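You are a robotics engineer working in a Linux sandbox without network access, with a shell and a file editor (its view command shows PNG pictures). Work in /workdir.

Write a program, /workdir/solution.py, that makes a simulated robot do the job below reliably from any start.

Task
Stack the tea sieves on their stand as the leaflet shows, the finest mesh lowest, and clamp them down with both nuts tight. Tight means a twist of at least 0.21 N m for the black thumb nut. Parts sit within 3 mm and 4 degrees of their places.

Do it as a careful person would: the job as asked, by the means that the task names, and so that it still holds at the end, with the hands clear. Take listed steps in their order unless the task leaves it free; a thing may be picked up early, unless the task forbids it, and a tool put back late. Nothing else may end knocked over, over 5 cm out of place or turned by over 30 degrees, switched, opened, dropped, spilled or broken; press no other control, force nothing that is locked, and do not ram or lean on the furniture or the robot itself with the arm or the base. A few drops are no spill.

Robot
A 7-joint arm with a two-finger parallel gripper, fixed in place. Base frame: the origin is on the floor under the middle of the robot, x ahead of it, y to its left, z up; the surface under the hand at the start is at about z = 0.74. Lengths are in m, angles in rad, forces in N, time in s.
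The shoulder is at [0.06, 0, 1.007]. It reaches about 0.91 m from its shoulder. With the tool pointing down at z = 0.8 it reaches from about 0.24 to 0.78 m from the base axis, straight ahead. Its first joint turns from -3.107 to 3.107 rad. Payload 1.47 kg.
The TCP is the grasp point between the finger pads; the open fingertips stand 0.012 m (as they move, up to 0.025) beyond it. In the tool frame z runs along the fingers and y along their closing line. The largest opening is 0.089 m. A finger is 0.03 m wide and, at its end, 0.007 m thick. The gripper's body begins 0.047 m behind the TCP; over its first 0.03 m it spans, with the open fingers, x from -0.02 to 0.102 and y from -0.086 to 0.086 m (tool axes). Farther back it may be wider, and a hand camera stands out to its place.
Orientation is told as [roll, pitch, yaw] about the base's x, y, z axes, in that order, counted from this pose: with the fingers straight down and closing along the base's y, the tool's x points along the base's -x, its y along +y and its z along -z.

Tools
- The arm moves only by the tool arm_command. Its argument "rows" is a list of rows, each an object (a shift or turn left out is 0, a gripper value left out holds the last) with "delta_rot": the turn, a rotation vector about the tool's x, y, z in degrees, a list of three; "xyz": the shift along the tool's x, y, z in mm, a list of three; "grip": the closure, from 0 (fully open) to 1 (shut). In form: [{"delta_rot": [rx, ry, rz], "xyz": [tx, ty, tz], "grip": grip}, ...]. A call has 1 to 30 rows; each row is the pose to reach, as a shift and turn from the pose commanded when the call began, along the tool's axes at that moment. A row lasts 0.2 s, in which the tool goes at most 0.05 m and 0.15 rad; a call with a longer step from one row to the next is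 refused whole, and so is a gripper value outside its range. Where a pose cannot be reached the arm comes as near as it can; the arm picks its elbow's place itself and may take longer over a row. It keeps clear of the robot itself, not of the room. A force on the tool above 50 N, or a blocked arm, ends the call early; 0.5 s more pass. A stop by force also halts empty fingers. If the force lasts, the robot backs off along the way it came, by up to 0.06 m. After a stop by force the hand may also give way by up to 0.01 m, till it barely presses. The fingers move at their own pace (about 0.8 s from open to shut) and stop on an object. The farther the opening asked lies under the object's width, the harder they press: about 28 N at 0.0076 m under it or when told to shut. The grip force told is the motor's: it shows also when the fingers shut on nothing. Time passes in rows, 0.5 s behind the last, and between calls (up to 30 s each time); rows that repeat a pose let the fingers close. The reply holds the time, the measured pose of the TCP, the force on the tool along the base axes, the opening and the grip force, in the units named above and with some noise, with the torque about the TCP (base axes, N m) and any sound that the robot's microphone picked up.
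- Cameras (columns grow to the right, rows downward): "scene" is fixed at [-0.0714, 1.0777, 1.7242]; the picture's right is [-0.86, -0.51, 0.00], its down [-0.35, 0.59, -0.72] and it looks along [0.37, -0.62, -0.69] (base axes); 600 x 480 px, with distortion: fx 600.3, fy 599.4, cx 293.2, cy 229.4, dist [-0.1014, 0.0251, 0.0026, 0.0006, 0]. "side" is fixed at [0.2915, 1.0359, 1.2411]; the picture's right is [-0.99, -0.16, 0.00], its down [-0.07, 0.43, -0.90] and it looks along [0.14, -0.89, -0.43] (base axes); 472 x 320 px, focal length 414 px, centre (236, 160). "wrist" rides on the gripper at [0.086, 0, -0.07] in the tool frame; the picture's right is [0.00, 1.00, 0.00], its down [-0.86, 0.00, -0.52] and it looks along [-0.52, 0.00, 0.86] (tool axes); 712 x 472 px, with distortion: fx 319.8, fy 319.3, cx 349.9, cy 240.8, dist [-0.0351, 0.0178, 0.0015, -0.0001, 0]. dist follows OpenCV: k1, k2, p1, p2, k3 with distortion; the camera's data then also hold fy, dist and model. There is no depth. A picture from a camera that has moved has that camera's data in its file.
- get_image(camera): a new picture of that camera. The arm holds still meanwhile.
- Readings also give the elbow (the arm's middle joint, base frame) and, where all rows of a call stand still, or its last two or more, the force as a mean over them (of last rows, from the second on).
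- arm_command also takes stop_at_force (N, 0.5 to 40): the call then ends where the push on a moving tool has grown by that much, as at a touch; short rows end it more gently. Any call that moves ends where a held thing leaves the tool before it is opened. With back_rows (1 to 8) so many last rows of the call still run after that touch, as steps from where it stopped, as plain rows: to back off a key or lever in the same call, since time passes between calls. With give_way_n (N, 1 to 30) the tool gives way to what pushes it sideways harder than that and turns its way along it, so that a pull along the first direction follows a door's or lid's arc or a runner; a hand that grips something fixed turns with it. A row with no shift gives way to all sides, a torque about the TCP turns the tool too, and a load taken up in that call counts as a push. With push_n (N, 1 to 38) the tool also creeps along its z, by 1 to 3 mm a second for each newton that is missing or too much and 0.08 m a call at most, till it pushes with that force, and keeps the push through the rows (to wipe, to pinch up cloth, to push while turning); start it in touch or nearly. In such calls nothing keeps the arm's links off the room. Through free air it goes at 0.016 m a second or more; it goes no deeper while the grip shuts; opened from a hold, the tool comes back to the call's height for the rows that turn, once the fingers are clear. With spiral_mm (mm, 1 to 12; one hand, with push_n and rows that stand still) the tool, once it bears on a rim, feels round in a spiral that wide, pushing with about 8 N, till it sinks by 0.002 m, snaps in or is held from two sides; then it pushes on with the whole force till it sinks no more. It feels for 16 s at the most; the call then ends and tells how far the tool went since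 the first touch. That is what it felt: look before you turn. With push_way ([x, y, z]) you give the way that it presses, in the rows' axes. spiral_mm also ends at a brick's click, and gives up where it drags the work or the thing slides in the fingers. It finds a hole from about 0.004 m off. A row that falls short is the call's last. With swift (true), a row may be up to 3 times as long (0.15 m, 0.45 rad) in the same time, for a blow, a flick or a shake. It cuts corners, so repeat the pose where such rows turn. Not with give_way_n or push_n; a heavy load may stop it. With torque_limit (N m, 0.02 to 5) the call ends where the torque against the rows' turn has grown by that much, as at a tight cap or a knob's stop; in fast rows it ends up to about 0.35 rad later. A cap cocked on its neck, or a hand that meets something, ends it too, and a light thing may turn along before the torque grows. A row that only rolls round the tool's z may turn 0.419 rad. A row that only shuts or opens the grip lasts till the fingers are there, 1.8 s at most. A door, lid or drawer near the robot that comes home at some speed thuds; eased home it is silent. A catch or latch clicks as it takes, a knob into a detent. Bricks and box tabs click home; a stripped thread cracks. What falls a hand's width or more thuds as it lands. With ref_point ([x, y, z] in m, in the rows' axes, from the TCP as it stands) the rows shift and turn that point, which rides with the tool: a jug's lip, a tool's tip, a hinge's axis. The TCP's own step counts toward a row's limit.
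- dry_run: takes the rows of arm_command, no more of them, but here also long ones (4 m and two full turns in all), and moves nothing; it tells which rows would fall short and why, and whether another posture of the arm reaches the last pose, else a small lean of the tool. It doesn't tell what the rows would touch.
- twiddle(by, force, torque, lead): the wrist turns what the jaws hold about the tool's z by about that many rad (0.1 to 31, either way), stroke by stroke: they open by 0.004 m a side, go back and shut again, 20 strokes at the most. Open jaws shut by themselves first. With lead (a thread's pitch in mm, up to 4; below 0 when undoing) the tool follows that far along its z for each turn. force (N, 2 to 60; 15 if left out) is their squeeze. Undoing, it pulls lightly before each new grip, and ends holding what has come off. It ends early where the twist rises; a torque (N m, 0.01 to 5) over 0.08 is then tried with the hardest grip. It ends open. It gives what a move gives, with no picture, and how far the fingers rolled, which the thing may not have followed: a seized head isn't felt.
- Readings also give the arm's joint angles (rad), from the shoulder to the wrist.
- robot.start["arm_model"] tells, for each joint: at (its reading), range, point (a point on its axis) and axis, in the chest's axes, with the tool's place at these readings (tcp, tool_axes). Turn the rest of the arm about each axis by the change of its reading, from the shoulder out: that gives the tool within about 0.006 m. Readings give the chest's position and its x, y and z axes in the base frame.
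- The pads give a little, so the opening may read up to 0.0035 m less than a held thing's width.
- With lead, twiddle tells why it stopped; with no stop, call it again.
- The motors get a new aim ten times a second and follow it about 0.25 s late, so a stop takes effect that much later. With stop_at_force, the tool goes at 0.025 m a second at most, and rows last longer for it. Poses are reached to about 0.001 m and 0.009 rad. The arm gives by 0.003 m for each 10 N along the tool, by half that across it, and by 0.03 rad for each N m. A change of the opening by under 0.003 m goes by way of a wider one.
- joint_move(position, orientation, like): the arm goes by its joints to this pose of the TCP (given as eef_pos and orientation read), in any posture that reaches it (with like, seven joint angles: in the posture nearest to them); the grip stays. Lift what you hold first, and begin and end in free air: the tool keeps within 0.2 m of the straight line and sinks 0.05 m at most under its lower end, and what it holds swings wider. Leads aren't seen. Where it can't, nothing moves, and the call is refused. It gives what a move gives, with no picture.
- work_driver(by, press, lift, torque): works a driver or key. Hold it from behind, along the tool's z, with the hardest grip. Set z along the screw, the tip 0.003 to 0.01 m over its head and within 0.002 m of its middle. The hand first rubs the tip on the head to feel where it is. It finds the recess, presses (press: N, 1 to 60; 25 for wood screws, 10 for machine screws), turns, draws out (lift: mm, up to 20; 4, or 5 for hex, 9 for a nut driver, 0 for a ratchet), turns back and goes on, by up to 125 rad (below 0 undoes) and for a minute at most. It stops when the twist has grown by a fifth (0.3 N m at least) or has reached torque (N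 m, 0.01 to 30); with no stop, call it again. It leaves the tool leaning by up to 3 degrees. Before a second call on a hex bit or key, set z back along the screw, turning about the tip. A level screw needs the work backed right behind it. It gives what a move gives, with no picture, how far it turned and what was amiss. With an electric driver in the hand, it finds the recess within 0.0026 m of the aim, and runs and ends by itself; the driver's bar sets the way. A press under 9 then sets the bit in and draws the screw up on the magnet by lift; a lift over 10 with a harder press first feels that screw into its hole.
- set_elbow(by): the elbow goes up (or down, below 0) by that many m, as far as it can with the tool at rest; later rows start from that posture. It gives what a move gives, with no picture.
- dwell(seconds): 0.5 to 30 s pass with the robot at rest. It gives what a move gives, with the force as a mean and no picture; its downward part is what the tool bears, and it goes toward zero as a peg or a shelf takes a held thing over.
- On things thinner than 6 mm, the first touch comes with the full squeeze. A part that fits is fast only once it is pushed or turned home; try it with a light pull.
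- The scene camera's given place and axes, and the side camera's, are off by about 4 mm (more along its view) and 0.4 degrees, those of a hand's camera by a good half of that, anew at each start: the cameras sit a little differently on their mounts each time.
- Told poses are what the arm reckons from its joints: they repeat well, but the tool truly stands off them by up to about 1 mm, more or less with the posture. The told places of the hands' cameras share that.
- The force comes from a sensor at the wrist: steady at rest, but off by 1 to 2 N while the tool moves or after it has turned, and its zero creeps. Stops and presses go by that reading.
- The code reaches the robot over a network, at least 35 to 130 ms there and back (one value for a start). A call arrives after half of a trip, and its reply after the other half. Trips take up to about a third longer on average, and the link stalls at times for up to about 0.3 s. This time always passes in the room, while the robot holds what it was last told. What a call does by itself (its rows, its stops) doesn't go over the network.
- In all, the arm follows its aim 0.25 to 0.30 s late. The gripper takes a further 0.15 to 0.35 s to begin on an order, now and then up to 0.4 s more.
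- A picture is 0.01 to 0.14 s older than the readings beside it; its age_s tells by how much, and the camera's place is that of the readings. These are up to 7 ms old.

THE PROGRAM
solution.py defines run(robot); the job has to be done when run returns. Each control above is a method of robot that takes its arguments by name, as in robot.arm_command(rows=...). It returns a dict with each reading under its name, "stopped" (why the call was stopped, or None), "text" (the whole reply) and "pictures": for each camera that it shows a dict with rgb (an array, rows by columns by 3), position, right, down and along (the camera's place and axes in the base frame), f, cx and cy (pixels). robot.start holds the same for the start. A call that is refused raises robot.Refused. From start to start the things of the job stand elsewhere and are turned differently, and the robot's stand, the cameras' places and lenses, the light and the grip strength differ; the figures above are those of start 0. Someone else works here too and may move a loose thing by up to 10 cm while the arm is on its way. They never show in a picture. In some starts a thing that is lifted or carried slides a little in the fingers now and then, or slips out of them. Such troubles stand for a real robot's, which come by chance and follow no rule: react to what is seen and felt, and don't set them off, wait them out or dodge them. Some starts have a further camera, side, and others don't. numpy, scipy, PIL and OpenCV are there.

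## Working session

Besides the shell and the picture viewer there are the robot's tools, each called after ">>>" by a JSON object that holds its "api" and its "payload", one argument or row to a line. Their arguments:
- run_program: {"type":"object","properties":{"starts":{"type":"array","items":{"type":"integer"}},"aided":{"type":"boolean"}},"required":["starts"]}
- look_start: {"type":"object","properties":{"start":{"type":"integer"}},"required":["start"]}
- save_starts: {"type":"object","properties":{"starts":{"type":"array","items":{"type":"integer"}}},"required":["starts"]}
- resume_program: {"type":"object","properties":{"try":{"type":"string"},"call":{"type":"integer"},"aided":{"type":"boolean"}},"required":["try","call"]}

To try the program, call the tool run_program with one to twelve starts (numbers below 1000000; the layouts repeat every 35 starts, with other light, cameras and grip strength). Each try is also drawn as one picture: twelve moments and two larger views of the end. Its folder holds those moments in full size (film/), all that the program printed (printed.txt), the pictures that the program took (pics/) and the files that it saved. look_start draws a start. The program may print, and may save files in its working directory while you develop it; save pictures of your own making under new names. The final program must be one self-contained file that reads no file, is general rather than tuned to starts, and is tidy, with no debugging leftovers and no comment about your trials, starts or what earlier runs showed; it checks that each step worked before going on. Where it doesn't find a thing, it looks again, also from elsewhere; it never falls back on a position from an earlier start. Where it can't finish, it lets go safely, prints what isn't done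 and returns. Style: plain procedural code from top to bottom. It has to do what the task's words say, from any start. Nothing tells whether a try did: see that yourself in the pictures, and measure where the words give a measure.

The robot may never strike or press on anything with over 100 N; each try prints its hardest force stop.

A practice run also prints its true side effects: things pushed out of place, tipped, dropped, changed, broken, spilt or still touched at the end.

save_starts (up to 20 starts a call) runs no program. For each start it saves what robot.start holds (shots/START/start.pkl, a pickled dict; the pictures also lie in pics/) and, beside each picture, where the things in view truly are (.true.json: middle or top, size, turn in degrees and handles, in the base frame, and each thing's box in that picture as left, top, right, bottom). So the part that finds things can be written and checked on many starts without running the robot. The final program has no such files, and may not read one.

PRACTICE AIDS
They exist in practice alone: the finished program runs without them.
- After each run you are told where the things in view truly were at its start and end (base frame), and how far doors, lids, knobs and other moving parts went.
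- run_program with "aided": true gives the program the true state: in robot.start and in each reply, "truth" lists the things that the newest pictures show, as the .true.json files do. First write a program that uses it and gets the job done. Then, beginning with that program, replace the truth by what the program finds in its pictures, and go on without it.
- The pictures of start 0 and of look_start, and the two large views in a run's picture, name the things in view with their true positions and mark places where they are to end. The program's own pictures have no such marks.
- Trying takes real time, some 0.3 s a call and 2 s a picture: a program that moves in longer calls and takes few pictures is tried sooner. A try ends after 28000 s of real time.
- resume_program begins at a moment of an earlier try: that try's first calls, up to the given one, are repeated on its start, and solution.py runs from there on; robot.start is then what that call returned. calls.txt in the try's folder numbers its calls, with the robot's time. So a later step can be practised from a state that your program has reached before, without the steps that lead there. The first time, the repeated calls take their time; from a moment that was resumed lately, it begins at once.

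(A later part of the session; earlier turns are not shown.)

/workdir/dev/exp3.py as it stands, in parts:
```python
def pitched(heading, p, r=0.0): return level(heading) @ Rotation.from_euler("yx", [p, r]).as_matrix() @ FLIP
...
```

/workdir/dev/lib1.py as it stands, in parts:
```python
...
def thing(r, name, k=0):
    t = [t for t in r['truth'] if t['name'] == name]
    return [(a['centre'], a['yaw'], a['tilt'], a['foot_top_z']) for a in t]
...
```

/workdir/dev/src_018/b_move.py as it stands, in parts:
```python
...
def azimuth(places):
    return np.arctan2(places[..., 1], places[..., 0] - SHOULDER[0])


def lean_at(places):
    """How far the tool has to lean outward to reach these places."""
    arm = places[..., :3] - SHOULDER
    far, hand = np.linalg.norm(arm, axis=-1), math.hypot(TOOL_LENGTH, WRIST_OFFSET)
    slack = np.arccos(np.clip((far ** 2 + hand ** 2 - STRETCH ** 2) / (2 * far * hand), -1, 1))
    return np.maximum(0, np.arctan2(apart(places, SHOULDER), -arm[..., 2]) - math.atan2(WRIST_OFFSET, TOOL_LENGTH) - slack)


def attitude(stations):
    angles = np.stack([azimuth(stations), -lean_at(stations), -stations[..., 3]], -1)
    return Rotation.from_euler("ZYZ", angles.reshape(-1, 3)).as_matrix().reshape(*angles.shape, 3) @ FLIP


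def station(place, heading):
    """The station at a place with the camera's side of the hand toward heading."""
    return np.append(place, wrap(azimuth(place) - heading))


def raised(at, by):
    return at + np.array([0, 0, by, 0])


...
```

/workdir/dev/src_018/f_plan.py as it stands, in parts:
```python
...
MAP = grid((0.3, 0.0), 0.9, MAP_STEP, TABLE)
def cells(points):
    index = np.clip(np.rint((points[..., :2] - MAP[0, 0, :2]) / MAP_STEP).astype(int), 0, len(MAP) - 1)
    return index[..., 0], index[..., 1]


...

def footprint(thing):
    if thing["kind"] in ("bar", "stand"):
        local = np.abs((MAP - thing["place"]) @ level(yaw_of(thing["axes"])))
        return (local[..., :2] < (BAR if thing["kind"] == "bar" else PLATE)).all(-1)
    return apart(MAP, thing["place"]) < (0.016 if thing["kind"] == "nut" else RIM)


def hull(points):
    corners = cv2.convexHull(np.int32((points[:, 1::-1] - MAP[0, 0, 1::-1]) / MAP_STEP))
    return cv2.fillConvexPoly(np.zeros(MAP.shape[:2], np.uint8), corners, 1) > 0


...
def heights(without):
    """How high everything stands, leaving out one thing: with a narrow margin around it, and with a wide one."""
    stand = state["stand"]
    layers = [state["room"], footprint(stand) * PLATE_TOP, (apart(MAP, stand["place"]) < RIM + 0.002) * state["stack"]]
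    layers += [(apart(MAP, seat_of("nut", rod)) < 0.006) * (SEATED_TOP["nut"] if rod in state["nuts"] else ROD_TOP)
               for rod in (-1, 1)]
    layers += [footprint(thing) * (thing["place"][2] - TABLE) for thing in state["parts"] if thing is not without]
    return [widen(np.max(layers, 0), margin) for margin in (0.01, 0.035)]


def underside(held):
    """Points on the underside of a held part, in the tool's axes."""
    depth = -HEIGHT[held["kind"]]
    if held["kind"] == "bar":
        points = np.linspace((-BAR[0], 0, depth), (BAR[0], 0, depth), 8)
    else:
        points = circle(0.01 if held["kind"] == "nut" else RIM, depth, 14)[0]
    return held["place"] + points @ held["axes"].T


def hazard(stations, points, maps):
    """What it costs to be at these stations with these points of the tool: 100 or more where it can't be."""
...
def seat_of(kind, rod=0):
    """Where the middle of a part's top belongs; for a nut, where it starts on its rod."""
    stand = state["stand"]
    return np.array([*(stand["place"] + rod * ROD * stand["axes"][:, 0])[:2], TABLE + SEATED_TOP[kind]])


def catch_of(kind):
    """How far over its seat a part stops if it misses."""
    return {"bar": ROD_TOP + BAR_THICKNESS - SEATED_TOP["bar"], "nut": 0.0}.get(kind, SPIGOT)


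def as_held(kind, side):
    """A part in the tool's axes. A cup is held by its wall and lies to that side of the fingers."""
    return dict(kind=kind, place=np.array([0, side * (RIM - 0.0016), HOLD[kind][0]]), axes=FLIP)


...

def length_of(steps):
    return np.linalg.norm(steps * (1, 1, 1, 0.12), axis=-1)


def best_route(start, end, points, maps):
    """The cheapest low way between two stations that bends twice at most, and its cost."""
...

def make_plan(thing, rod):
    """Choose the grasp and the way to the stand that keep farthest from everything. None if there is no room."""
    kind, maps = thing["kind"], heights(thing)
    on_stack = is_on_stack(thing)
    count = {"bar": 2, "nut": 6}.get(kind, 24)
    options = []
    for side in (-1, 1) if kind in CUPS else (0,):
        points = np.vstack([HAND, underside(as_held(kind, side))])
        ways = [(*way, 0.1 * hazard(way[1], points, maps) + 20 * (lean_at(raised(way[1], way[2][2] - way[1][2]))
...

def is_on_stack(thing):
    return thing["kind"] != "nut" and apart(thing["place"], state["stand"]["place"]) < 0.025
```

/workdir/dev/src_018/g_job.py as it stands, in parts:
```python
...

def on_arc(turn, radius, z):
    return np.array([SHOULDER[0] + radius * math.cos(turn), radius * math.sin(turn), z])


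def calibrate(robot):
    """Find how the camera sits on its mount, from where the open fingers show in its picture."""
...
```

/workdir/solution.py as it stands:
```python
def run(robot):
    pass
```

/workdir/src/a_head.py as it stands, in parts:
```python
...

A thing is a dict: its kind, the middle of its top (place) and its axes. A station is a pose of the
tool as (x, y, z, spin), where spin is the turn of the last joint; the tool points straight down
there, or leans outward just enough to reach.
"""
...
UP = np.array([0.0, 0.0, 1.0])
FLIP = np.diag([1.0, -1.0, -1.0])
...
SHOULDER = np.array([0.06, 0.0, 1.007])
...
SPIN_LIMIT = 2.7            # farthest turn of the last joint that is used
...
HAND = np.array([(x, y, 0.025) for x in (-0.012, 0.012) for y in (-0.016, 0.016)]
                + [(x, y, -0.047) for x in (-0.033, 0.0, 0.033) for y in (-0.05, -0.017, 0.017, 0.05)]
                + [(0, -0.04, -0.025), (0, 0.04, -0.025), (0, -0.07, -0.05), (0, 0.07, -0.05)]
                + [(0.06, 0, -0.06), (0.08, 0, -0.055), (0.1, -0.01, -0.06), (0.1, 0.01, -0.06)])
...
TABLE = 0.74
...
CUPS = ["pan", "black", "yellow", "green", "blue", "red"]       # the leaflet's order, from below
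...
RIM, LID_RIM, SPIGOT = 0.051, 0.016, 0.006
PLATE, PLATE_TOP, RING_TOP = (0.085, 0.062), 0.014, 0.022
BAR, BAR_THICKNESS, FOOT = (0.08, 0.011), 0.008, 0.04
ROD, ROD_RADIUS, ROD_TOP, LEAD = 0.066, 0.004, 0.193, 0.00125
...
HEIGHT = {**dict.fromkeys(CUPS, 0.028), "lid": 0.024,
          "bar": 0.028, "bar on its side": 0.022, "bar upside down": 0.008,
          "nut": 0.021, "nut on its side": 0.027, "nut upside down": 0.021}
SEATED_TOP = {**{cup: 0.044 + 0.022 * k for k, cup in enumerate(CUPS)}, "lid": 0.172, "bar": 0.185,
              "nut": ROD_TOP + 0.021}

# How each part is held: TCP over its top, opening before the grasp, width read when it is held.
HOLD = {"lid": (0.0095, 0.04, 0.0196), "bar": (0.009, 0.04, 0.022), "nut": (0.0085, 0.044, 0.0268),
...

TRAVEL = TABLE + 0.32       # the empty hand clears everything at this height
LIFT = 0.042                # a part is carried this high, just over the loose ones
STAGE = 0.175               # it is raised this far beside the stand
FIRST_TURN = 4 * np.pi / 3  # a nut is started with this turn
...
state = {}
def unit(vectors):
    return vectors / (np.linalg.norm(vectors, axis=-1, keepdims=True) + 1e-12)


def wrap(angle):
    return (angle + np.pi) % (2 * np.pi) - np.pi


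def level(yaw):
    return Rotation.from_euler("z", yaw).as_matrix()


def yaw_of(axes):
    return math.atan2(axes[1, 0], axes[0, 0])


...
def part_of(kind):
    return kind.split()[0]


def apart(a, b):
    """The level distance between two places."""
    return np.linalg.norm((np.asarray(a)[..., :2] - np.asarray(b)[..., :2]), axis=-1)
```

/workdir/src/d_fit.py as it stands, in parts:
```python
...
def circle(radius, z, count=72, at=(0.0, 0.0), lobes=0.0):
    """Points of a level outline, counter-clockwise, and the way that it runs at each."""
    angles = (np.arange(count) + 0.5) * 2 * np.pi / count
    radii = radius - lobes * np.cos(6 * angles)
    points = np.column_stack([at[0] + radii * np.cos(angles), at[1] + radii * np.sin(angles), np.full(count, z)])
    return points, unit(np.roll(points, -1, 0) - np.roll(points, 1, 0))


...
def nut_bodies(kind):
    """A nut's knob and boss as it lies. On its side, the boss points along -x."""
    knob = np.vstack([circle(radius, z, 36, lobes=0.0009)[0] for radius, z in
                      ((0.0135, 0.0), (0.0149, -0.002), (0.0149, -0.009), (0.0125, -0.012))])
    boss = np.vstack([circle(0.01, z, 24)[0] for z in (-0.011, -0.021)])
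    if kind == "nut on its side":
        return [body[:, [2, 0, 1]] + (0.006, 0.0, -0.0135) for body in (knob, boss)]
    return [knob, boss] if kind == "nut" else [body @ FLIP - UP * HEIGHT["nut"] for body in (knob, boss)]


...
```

```bash
cd /workdir && cat dev/exp2.py dev/exp3.py dev/wrap.py dev/mk.sh dev/sum.sh; ls dev; ls runs | tail -40
```

```text
def pitched(heading, p, r=0.0): return level(heading) @ Rotation.from_euler("yx", [p, r]).as_matrix() @ FLIP
def show(robot,name='clamp bar'):
    look(robot); t=[t for t in _D['truth'] if t['name']==name]
    print('TRUTH',[(x['centre'],x['yaw'],x['tilt'],x['foot_top_z']) for x in t], np.round(state['reply']['joint angles'],2), state['reply']['elbow'], state['reply']['moment']); return t
def run(robot):
    state.clear(); state.update(mount=np.zeros(3), parts=[], done=[], nuts={}, stack=RING_TOP)
    note(robot.start)
    t=show(robot)[0]; c=np.array(t['centre']); yaw=np.radians(t['yaw'])
    g=station(np.array([*c[:2],TABLE+0.0255]),yaw)
    visit(robot,raised(g,0.04),0.04); touch(robot,0.04,5,0.004); grip(robot,0); 
    spot=on_arc(0.62,0.52,g[2]); heading=0.62-np.pi/2
    e=station(spot,heading); mid=np.array([0.38,0.05,g[2]+0.04,(g[3]+e[3])/2])
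    follow(robot,between([g,raised(g,.04),mid,raised(e,0.04),raised(e,0.003)]),step=0.03,settle=True); robot.dwell(seconds=0.5); show(robot)
    grip(robot,0.04); shift(robot,UP*0.06,settle=True)
    t=show(robot)[0]; c=np.array(t['centre']); yaw=np.radians(t['yaw'])
    heading+=(yaw-heading+np.pi/2)%np.pi-np.pi/2; h=level(heading)[:,0]
    p0,p1=0.44,-1.36
    A=pitched(heading,p0); off=np.array([0.009,0,0.0205])
    pinch=np.array([*c[:2],TABLE+0.0065])+0.058*h
    tcp=pinch-A@off
    follow(robot,[(tcp+UP*0.03,A)],opening=0.036); print(touch(robot,0.03,4,0.003)); grip(robot,0); show(robot)
    L=0.138
    poses=[(pinch+UP*(0.012+L*math.sin(min(p0-p,np.pi/2)))-pitched(heading,p)@off,pitched(heading,p)) for p in np.linspace(p0,p1,16)]
    follow(robot,poses[:3],settle=True); show(robot)
    follow(robot,poses[3:],settle=True); show(robot)
    print(touch(robot,0.03,3,0.002)); show(robot)
    psi0=p0-p1-np.pi/2; P=state['place']+state['axes']@off; B=P+L*math.sin(psi0)*h
    poses=[]
    for k,psi in enumerate(np.linspace(psi0,np.pi/2,14)):
        A=pitched(heading,p1*(1-k/13)); z=max(L*math.cos(psi)+0.004*math.sin(psi),(L-0.036)*math.cos(psi)+0.024*math.sin(psi))
        poses.append((np.array([*(B-L*math.sin(psi)*h)[:2],TABLE+z])-A@off,A))
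    for part in (poses[1:3],poses[3:6],poses[6:10],poses[10:]):
        follow(robot,part,settle=True); show(robot)
    grip(robot,0.045); shift(robot,UP*0.08,settle=True); show(robot)

def pitched(heading, p, r=0.0): return level(heading) @ Rotation.from_euler("yx", [p, r]).as_matrix() @ FLIP
def show(robot,name='black thumb nut'):
    look(robot); t=[t for t in _D['truth'] if t['name']==name and t['centre'][2]<0.9]
    print('TRUTH',[(x['centre'],x['yaw'],x['tilt'],x['foot_top_z']) for x in t], np.round(state['reply']['joint angles'],2), state['reply']['elbow'], state['reply']['moment']); return t
def run(robot):
    state.clear(); state.update(mount=np.zeros(3), parts=[], done=[], nuts={}, stack=RING_TOP)
    note(robot.start); calibrate(robot)
    look_down(robot,np.array([0.4,-0.15,1.1]))
    t=show(robot)[0]; c=np.array(t['centre']); yaw=np.radians(t['yaw'])
    heading=-0.45+np.pi/2; yaw=heading+(yaw-heading+np.pi/6)%(np.pi/3)-np.pi/6
    g=station(np.array([*c[:2],TABLE+0.0255])+0.004*level(yaw)[:,0],yaw)
    visit(robot,hover_of(g),0.044); show(robot); follow(robot,[(g[:3]+UP*0.026,attitude(g))]); touch(robot,0.026,5,0.004); grip(robot,0)
    spot=on_arc(-0.45,0.5,g[2]); e=station(spot,heading)
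    follow(robot,between([g,raised(g,.04),raised(e,0.04)]),step=0.03,settle=True); show(robot)
    for k in range(2):
        A=pitched(heading,-1.33)
        follow(robot,[(spot+UP*0.03,A),(spot+UP*0.012,A)],settle=True); show(robot)
        print(touch(robot,0.025,3,0.002)); show(robot)
        grip(robot,0.05); show(robot)
        follow(robot,[(state['place']+UP*0.05,A),(hover_of(e)[:3],attitude(e))],settle=True)
        t=show(robot)[0]; c=np.array(t['centre'])
        if k: break
        h=level(heading)[:,0]
        g=station(np.array([*c[:2],TABLE+0.027])+0.0105*h*float(SIGN),heading)
        follow(robot,[(g[:3]+UP*0.026,attitude(g))]); touch(robot,0.026,5,0.004); grip(robot,0); show(robot)
        shift(robot,UP*0.02)
SIGN=1


# ================= DEV WRAPPER =================
import pickle as _pk, time as _tm, traceback as _tb, re as _re
np.set_printoptions(suppress=True, linewidth=220, precision=4, legacy='1.25')
_NAME={'pan':'sieve pan','lid':'sieve lid','bar':'clamp bar','nut':'black thumb nut','stand':'sieve stand',**{c:c+' test sieve' for c in CUPS[1:]}}
_D={'n':0,'truth':None,'depth':0,'clock':0}
def _p(*a): print('  '*_D['depth']+' '.join(str(x) for x in a), flush=True)
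class _Proxy:
    def __init__(s, r): s.r=r; s.start=r.start; s.Refused=r.Refused
    def __getattr__(s, name):
        f=getattr(s.r,name)
        def call(**kw):
            try: rep=f(**kw)
            except s.r.Refused as e:
                _p('!! refused',name,str(e)[:200]); raise
            _D['n']+=1
            if rep.get('truth') is not None and name=='get_image': _D['truth']=rep['truth']
            if name=='get_image':
                pics=rep['pictures']
                _pk.dump(dict(pictures=pics,truth=rep.get('truth'),mount=state['mount'],tint=state.get('tint',TABLE_RGB),opening=state['reply']['gripper_width'],stand=state.get('stand')),open(f"v{_D['n']:03d}.pkl",'wb'))
                _p(f"#{_D['n']} image")
            else:
                if name=='twiddle': _p('ROLLED',rep.get('fingers rolled'),rep.get('strokes'))
                _D['clock']=rep['clock']
                o={k:v for k,v in kw.items() if k not in('rows','position','orientation','like')}
                h=_re.findall(r'heard[^\n]*',rep['text'])
                _p(f"#{_D['n']} t={rep['clock']:.1f} {name[:5]} {len(kw.get('rows',[]))} {o or ''} pos={np.array(rep['eef_pos'])} w={rep['gripper_width']:.4f} F={np.round(rep['ft_force'],1)} Mz={rep['moment'][2]:.3f} j7={rep['joint angles'][6] if 'joint angles' in rep else ''}",('STOP '+str(rep['stopped'])[:160]) if rep['stopped'] else '',h or '')
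            return rep
        return call
def _fmt(x):
    if isinstance(x,dict) and 'place' in x and 'kind' in x:
        return f"<{x['kind']} {x['place']} yaw={math.degrees(yaw_of(x['axes'])):.1f} tilt={math.degrees(tilt_of(x['axes'])):.1f} sh={x.get('share',-1):.2f}>"
    if isinstance(x,dict) and 'grasp' in x: return f"<plan {x['kind']} side={x['side']} grasp={x['grasp']} over={x['over']} cost={x['cost']:.2f}>"
    if isinstance(x,dict): return '{..}'
    if isinstance(x,_Proxy): return ''
    if isinstance(x,list): return '['+' '.join(_fmt(y) for y in x)+']'
    return str(x)
def _true(kind):
    return ' '.join(f"[{t.get('centre',t.get('middle'))} yaw={t.get('yaw')} tilt={t.get('tilt')}]" for t in (_D['truth'] or []) if t['name']==_NAME[kind])
def _wrap(name):
    f=globals()[name]
    def g(*a,**k):
        loud=name in _LOUD
        if loud: _p('>',name,*[_fmt(x) for x in a]); _D['depth']+=1
        t=_tm.process_time()
        try: r=f(*a,**k)
        finally:
            if loud: _D['depth']-=1
        extra=''
        kinds=[x['kind'] if isinstance(x,dict) else x for x in a if (isinstance(x,dict) and 'kind' in x) or (isinstance(x,str) and x in _NAME)]
        if name in('recognise','on_stack','in_hand','search','is_seated') and kinds: extra='TRUE '+_true(kinds[0])+' STAND '+_true('stand')
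        if name=='in_hand':
            pl,ax=a[0]['tool']; extra=f"world={pl+ax@r['place']} "+extra
        if name in('gauge_stand','survey','check_seat'): extra=_fmt(state.get('stand'))+' TRUE '+_true('stand')
        if name=='survey': extra+='\n'+'\n'.join('      '+_fmt(x) for x in state['parts'])
        _p('<',name,_fmt(r),extra,f'cpu={_tm.process_time()-t:.1f}')
        return r
    globals()[name]=g
_LOUD=[n for n in 'calibrate survey gauge_stand search pick_up carry put_down lower_in check_seat stack start_nut run_down screw_on tighten'.split() if n in globals()]+globals().get('_MORE_LOUD',[])
for _n in _LOUD+[n for n in 'recognise on_stack in_hand make_plan is_seated'.split() if n in globals()]: _wrap(_n)
_run=run
def run(robot):
    try: _run(_Proxy(robot))
    except Exception: _tb.print_exc(file=__import__('sys').stdout); raise
    _p('END clock',_D['clock'])
    print(' '*4200)
#!/bin/sh
cd /workdir; cat src/*.py $1 dev/wrap.py > solution.py; python -c "import ast;ast.parse(open('solution.py').read())"; wc -l solution.py
#!/bin/sh
for d in /workdir/runs/$1_start*; do echo "== $(basename $d)"; grep -E "trying again|< carry False|recognise None|put_down <|left the tool|heard|refused|< gauge_stand False|start_nut None|run_down False|tighten False|Not done|make_plan None|on_stack None|is_seated False|< search|Error|blocked|STOP.*(50|limit )" $d/printed.txt | sed -E 's/ STAND.*//; s/^ +//; s/; the commanded.*//; s/F=\[.*STOP/STOP/' | cut -c1-190; done
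c1.py
e0.npy
e1.py
e2.py
e3.py
e4.py
e5.py
e6.py
e7.py
e8.py
e9.py
exp1.py
exp2.py
exp3.py
exp4.py
fitstand.py
h.py
last_solution.py
lib0.py
lib1.py
logs.py
mk.sh
mont.py
mounts.pkl
pk.py
pp.sh
src_018
sum.sh
t1.py
t10.py
t11.py
t12.py
t13.py
t14.py
t15.py
t16.py
t2.py
t20.py
t21.py
t22.py
t23.py
t24.py
t25.py
t26.py
t27.py
t3.py
t30.py
t31.py
t32.py
t33.py
t34.py
t35.py
t36.py
t37.py
t4.py
t5.py
t6.py
t7.py
t8.py
t9.py
tc.pkl
truth.py
vis0.py
wrap.py
011_start0
012_start0
013_start0
014_start1
014_start12
014_start16
014_start18
014_start19
014_start22
014_start28
014_start30
014_start31
014_start7
014_start8
014_start9
015_start0
015_start1
015_start12
015_start7
016_start7
017_start7
018_start10
018_start11
018_start13
018_start14
018_start15
018_start2
018_start3
018_start4
018_start5
018_start6
018_start8
018_start9
019_start14
020_start0
021_start4
022_start4
023_start4
024_start4
025_start4
```

```bash
cd /workdir && cp -r src dev/src_026 && python - <<'EOF'
import re
p='src/a_head.py'; s=open(p).read()
old=s[s.index('# How each part is held'):s.index('TRAVEL = ')]
new='''# How each kind is held: TCP over its top, opening before the grasp, width read when it is held.
HOLD = {**dict.fromkeys(CUPS, (0.006, 0.022, 0.0046)), "lid": (0.0125, 0.04, 0.0196),
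        "bar": (0.009, 0.04, 0.022), "bar on its side": (0.008, 0.03, 0.008), "bar upside down": (0.018, 0.04, 0.022),
        "nut": (0.0085, 0.044, 0.0268), "nut on its side": (0.002, 0.046, 0.029), "nut upside down": (0.006, 0.046, 0.0268)}
# Where it is pinched, in its own axes: x, y and the hand's heading. A spare pinch only serves to move it into the open.
PINCHES = {**dict.fromkeys(CUPS, [(0, y, 0) for y in (-0.0494, 0.0494)]),
           **dict.fromkeys(["lid", "bar", "bar upside down", "nut"], [(0, 0, 0)]),
           "bar on its side": [(x, 0.023, np.pi / 2) for x in (-FOOT, FOOT)],
           "nut on its side": [(0.006, 0, 0)], "nut upside down": [(0.004, 0, 0)]}
SPARE_PINCHES = {**dict.fromkeys(["bar", "bar upside down"], [(x, 0, 0) for x in (-0.07, 0.07)]),
                 "bar on its side": [(x, 0.023, -np.pi / 2) for x in (-FOOT, FOOT)],
                 "nut on its side": [(0.006, 0, np.pi)]}
# How many headings of the hand fit it. The round parts take any.
SYMMETRY = {"bar": 2, "bar on its side": 1, "bar upside down": 2, "nut": 6, "nut on its side": 1, "nut upside down": 6}

'''
s=s.replace(old,new)
s=s.replace('''STAGE = 0.175 ''','''GENTLE = 0.02               # and this far in a row
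STAGE = 0.175 ''')
s=s.replace('''A thing is a dict: its kind, the middle of its top (place) and its axes. A station is a pose of the
tool as (x, y, z, spin), where spin is the turn of the last joint; the tool points straight down
there, or leans outward just enough to reach.''','''A thing is a dict: its kind (which part it is, and how it lies), the middle of its top (place) and
its axes. A station is a pose of the tool as (x, y, z, spin), where spin is the turn of the last
joint; the tool points straight down there, or leans outward just enough to reach. The hand's
heading is the way that its camera's side faces.''')
open(p,'w').write(s)

p='src/b_move.py'; s=open(p).read()
s=s.replace('''def lean_at(places):''','''def on_arc(turn, radius, z):
    return np.array([SHOULDER[0] + radius * math.cos(turn), radius * math.sin(turn), z])


def lean_at(places):''')
s=s.replace('''def station(place, heading):
    """The station at a place with the camera's side of the hand toward heading."""
''','''def pitched(heading, pitch):
    """The tool's axes, pitched from straight down; below 0 the camera's side goes up."""
    return level(heading) @ Rotation.from_euler("y", pitch).as_matrix() @ FLIP


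def station(place, heading):
''')
open(p,'w').write(s)

p='src/d_fit.py'; s=open(p).read()
s=s.replace('((0.0135, 0.0), (0.0149, -0.002), (0.0149, -0.009), (0.0125, -0.012))','((0.0132, 0.0), (0.0146, -0.002), (0.0146, -0.009), (0.0122, -0.012))')
s=s.replace('circle(0.01, z, 24)[0] for z in (-0.011, -0.021)','circle(0.0098, z, 24)[0] for z in (-0.011, -0.021)')
open(p,'w').write(s)

p='src/f_plan.py'; s=open(p).read()
old=s[s.index('def footprint'):s.index('def hull')]
new='''def footprint(thing):
    part = part_of(thing["kind"])
    if part in ("bar", "stand"):
        local = np.abs((MAP - thing["place"]) @ level(yaw_of(thing["axes"])))
        return (local[..., :2] < (BAR if part == "bar" else PLATE)).all(-1)
    return apart(MAP, thing["place"]) < (0.016 if part == "nut" else RIM)


'''
s=s.replace(old,new)
s=s.replace('''    layers += [(apart(MAP, seat_of("nut", rod)) < 0.006) * (SEATED_TOP["nut"] if rod in state["nuts"] else ROD_TOP)
               for rod in (-1, 1)]
''','''    layers += [(apart(MAP, seat_of("nut", rod)) < (0.016 if "bar" in state["done"] else 0.006)) * ROD_TOP for rod in (-1, 1)]
''')
s=s.replace('''    depth = -HEIGHT[held["kind"]]
    if held["kind"] == "bar":''','''    part, depth = part_of(held["kind"]), -HEIGHT[held["kind"]]
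    if part == "bar":''').replace('circle(0.01 if held["kind"] == "nut" else RIM, depth, 14)','circle(0.01 if part == "nut" else RIM, depth, 14)')
old=s[s.index('def as_held'):s.index('def length_of')]
new='''def is_on_stack(thing):
    return part_of(thing["kind"]) != "nut" and apart(thing["place"], state["stand"]["place"]) < 0.025


def as_held(kind, pinch):
    """A part in the tool's axes."""
    axes = FLIP @ level(-pinch[2])
    return dict(kind=kind, place=-axes @ (*pinch[:2], HOLD[kind][0]), axes=axes)


def grasp_of(thing, heading, pinch):
    """The station for a grasp, at the heading nearest to the given one that suits the thing."""
    count = SYMMETRY.get(thing["kind"])
    if count:
        heading += wrap(count * (yaw_of(thing["axes"]) + pinch[2] - heading)) / count
    across, depth = level(heading - pinch[2]) @ (*pinch[:2], 0), HOLD[thing["kind"]][0] + 0.009
    pads = thing["place"] + across - UP * (across @ thing["axes"][:, 2] + 0.009)
    at = station(pads + UP * depth, heading)
    at[:3] = pads - attitude(at)[:, 2] * depth
    return at


def hover_of(grasp):
    return raised(grasp, 0.06) - np.append(0.02 * attitude(grasp)[:, 0], 0)


def ways_to_seat(held, rod, maps):
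    """The ways to bring a part over its seat, each by a low station beside the stand where its carry ends."""
    kind, offset, stand = held["kind"], held["place"], state["stand"]
    seat = seat_of(kind, rod) + UP * (catch_of(kind) + 0.016 + offset[2])
    ways = []
    for heading in [azimuth(seat) + 1.6] if kind == "nut" else yaw_of(stand["axes"]) + np.array([0, np.pi]):
        across = offset[1] * level(heading)[:, 1]
        over = station(seat + across, heading)
        for out in [unit(across)] if kind in CUPS else [stand["axes"][:, 1], -stand["axes"][:, 1]]:
            end = station(np.array([*(seat + out * STAGE)[:2], TABLE + HEIGHT[kind] + LIFT + offset[2]]), heading)
            cost = 0.1 * hazard(end, np.vstack([HAND, underside(held)]), maps) + 10 * (abs(over[3]) > SPIN_LIMIT)
            cost += 20 * (lean_at(raised(end, over[2] - end[2])) + lean_at(over))
            ways.append(dict(heading=heading, end=end, over=over, cost=cost))
    return ways


def ways_to_open_table(held, maps):
    """The ways to bring a part to where the hand has room to lie down sideways and turn it over."""
    room = np.array([(x, y, 0) for x in np.arange(-0.38, 0.26, 0.02) for y in np.arange(-0.14, 0.15, 0.02)])
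    middle = apart(room, np.zeros(2)) < 0.13
    ways = []
    for turn in np.arange(-2.0, 2.0, 0.1):
        for radius, spin in [(radius, spin) for radius in (0.44, 0.5, 0.56) for spin in (-np.pi / 2, np.pi / 2)]:
            end = np.append(on_arc(turn, radius, TABLE + HEIGHT[held["kind"]] + LIFT + held["place"][2]), spin)
            at = cells(end[:3] + room @ level(turn - spin).T)
            hit, near = (height[at] > np.where(middle, 0, 0.03) for height in maps)
            cost = 5 * hit.any() + 50 * hit.mean() + 5 * near.mean() + 20 * state["off table"][at][middle].mean()
            ways.append(dict(heading=turn - spin, end=end, over=None, cost=cost + 3 * abs(radius - 0.5)))
    return ways


'''
s=s.replace(old,new)
old=s[s.index('def make_plan'):]
new='''def best_plan(thing, pinches, rod, to_seat):
    """The grasp and the way to carry a part that keep farthest from everything. None if there is no room."""
    kind, maps, count = thing["kind"], heights(thing), SYMMETRY.get(thing["kind"], 24)
    options = []
    for pinch in pinches:
        held = as_held(kind, pinch)
        ways = ways_to_seat(held, rod, maps) if to_seat else ways_to_open_table(held, maps)
        for heading in yaw_of(state["stand"]["axes"]) + np.arange(count) * 2 * np.pi / count:
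            grasp = grasp_of(thing, heading, pinch)
            cost = 0.1 * (hazard(grasp, HAND, maps) + hazard(hover_of(grasp), HAND, maps))
            cost += lean_at(grasp) * (3 + 10 * abs(math.cos(grasp[3]))) - 30 * (grasp[2] - thing["place"][2] - HOLD[kind][0])
            options += [dict(way, kind=kind, rod=rod, pinch=pinch, held=held, grasp=grasp, route=None, cost=cost + way["cost"])
                        for way in ways]
    if is_on_stack(thing):
        return min((plan for plan in options if to_seat and plan["cost"] < 10),
                   key=lambda plan: plan["cost"] + 20 * length_of(plan["over"] - plan["grasp"]), default=None)
    plans = []
    for plan in sorted(options, key=lambda plan: plan["cost"] + length_of(plan["end"] - plan["grasp"]))[:40]:
        hope = plan["cost"] + 1.5 * length_of(plan["end"] - plan["grasp"]) + 0.2
        if len(plans) >= 4 and min(other["cost"] for other in plans) < hope:
            break
        route, cost = best_route(raised(plan["grasp"], LIFT), plan["end"], np.vstack([HAND, underside(plan["held"])]), maps)
        plans.append(dict(plan, route=route, cost=plan["cost"] + cost))
    return min((plan for plan in plans if plan["cost"] < 9), key=lambda plan: plan["cost"], default=None)


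def make_plan(thing, rod):
    """An upright part goes to its seat. One that has toppled, or is hard to get at, goes to the open table first."""
    kind = thing["kind"]
    return (best_plan(thing, PINCHES[kind], rod, kind == part_of(kind))
            or best_plan(thing, SPARE_PINCHES.get(kind, []), rod, False))
'''
s=s.replace(old,new)
open(p,'w').write(s)
EOF
cat dev/t37.py dev/h.py dev/t7.py
```

```text
from h import *
ims=[]
for f in sys.argv[2:]:
    f,k,r=f.split(':'); r=int(r)
    v=lv(f); state['stand']=v['extra']['stand'] or dict(place=np.zeros(3))
    t=[t for t in tr(v,k) if t['centre'][2]<0.9][0]; c=np.array(t['centre']); t0=time.time()
    F=[x for x in find_parts([v],c+(0.02,0.03,0),0.18) if apart(x['place'],c)<0.03]; 
    print(f,t['centre'],t['yaw'],t['tilt'],'%.2fs'%(time.time()-t0),[(x['kind'],x['place'],round(np.degrees(yaw_of(x['axes']))),round(x['share'],2)) for x in F])
    x=F[0] if F else refine(v,dict(kind=k,place=c+UP*0.01,axes=level(np.radians(t['yaw']))))
    if not F: print('   refine',x['kind'],x['place'],x['share'])
    im=bgr(v['img']); u=project(v,c[None])[0].astype(int); s=200/r
    im=cv2.copyMakeBorder(im,r,r,r,r,0)[u[1]:u[1]+2*r,u[0]:u[0]+2*r]; im=cv2.resize(im,(400,400),interpolation=cv2.INTER_CUBIC)
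    eye=(v['position']-x['place'])@x['axes']
    for w,_,(p,_) in outlines(x['kind'],eye):
        for q in (project(v,x['place']+p@x['axes'].T)-u+r+.5)*s-.5: cv2.circle(im,(int(q[0]*16),int(q[1]*16)),20,(0,0,255),-1,cv2.LINE_AA,4)
    ims.append(im)
tile(ims,int(sys.argv[1]))
import sys,glob,pickle,time,os; sys.path.insert(0,'/workdir/dev')
exec(compile(''.join(open(f).read() for f in sorted(glob.glob('/workdir/src/*.py'))),'sol','exec'))
state.update(mount=np.zeros(3),done=[],nuts={},stack=RING_TOP,parts=[])
NAME={'pan':'sieve pan','lid':'sieve lid','bar':'clamp bar','nut':'black thumb nut','stand':'sieve stand',**{c:c+' test sieve' for c in CUPS[1:]}}
def lv(f,opening=0.0):
    r=pickle.load(open(f,'rb'))
    if 'mount' in r: state['mount']=r['mount']; state['tint']=r['tint']
    v=make_view(r['pictures']['wrist'],r.get('opening',opening)); v['truth']=r.get('truth'); v['file']=f; v['extra']=r; return v
def cal(d):
    state.pop('tint',None); state['mount']=np.zeros(3); v=make_view(pickle.load(open(f'/workdir/shots/{d}/start.pkl','rb'))['pictures']['wrist'],0); v['seen'][:]=1
    f=fit([v],dict(kind='fingers',place=v['tool'][0],axes=v['tool'][1]),(.002,.002,.003,0,0,0)); state['mount']=(v['tool'][0]-f['place'])@v['tool'][1]; return f['share']
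def tr(v,k): return [t for t in v['truth'] if t['name']==NAME[k]]
def bgr(im): return np.clip(im[...,::-1]*130,0,255).astype(np.uint8).copy()
def tile(ims,cols,out='/workdir/view/a.png'):
    h=max(i.shape[0] for i in ims); w=max(i.shape[1] for i in ims)
    ims=[cv2.copyMakeBorder(i,0,h-i.shape[0],0,w-i.shape[1],0) for i in ims]
    while len(ims)%cols: ims.append(np.zeros_like(ims[0]))
    cv2.imwrite(out,np.vstack([np.hstack(ims[i:i+cols]) for i in range(0,len(ims),cols)]))
np.set_printoptions(suppress=True,linewidth=200,precision=4,legacy='1.25')
def draw(v,t,im=None,col=(0,0,255)):
    im=bgr(v['img']) if im is None else im
    eye=(v['position']-t['place'])@t['axes']
    for w,s,(p,_) in outlines(t['kind'],eye):
        for u in project(v,t['place']+p@t['axes'].T): cv2.circle(im,(int(u[0]*16),int(u[1]*16)),8,col,-1,cv2.LINE_AA,4)
    return im
STARTS=[1,7,8,9,12,16,18,19,22,28,30,31]
from h import *
def report(found,T,only=None):
    out=[]; used=set()
    for k in CUPS+['lid','bar','nut']:
        for t in [t for t in T if t['name']==NAME[k]]:
            c=[(np.linalg.norm(f['place'][:2]-t['centre'][:2]),i) for i,f in enumerate(found)]
            d,i=min(c) if c else (1,0)
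            if d<0.02:
                used.add(i); f=found[i]
                if f['kind']!=k: out.append(f'WRONG {k}->{f["kind"]}')
                elif d>0.005 or f['share']<0.65 or tilt_of(f['axes'])>0.001: out.append('%s d%.1f s%.2f t%.0f'%(k,d*1e3,f['share'],np.degrees(tilt_of(f['axes']))))
            elif only is None or (only==k and apart(t['centre'],C)<0.001): out.append('MISS '+k)
    out+=['FALSE %s %s %.2f'%(f['kind'],np.round(f['place'][:2],2),f['share']) for i,f in enumerate(found) if i not in used]
    return out
E={}
for d in STARTS:
    sh=cal(d)
    V=[lv(f'runs/014_start{d}/s{k}.pkl') for k in range(5)]
    T=[]
    for v in V: T+=[t for t in v['truth'] if not any(t['name']==o['name'] and t['centre']==o['centre'] for o in T)]
    t0=time.time(); s=find_stand(V,(0.2,0),0.8); state['stand']=s; t1=time.time(); t=tr(V[2],'stand')[0]
    F=find_parts(V,s['place'],0.55)
    print(d,'%.2f'%sh,'stand %.2f'%s['share'],np.round((s['place']-t['centre'])[:2]*1e3),round(np.degrees(wrap(2*(yaw_of(s['axes'])-np.radians(t['yaw'])))/2)),'%.1f %.1f'%(t1-t0,time.time()-t1),report(F,T))
    for k,n in enumerate(['pan','black','green','blue','lid','bar','nut']):
        fn=f'runs/014_start{d}/h{k}.pkl'
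        if not os.path.exists(fn): continue
        v=lv(fn,0.035); t=min(tr(v,n),key=lambda t:np.linalg.norm(np.array(t['centre'])-v['position']))
        T=v['truth']; C=t['centre']; F=find_parts([v],t['centre'],0.14); r=report(F,T,n)
        if r: print('   h',n,r)
        for f in F:
            if apart(f['place'],C)<0.01: E.setdefault(n,[]).append(((f['place']-C)@v['tool'][1])[:2]*1e3)
for n,e in E.items(): print(n,np.mean(e,0).round(2),np.std(e,0).round(2))
```

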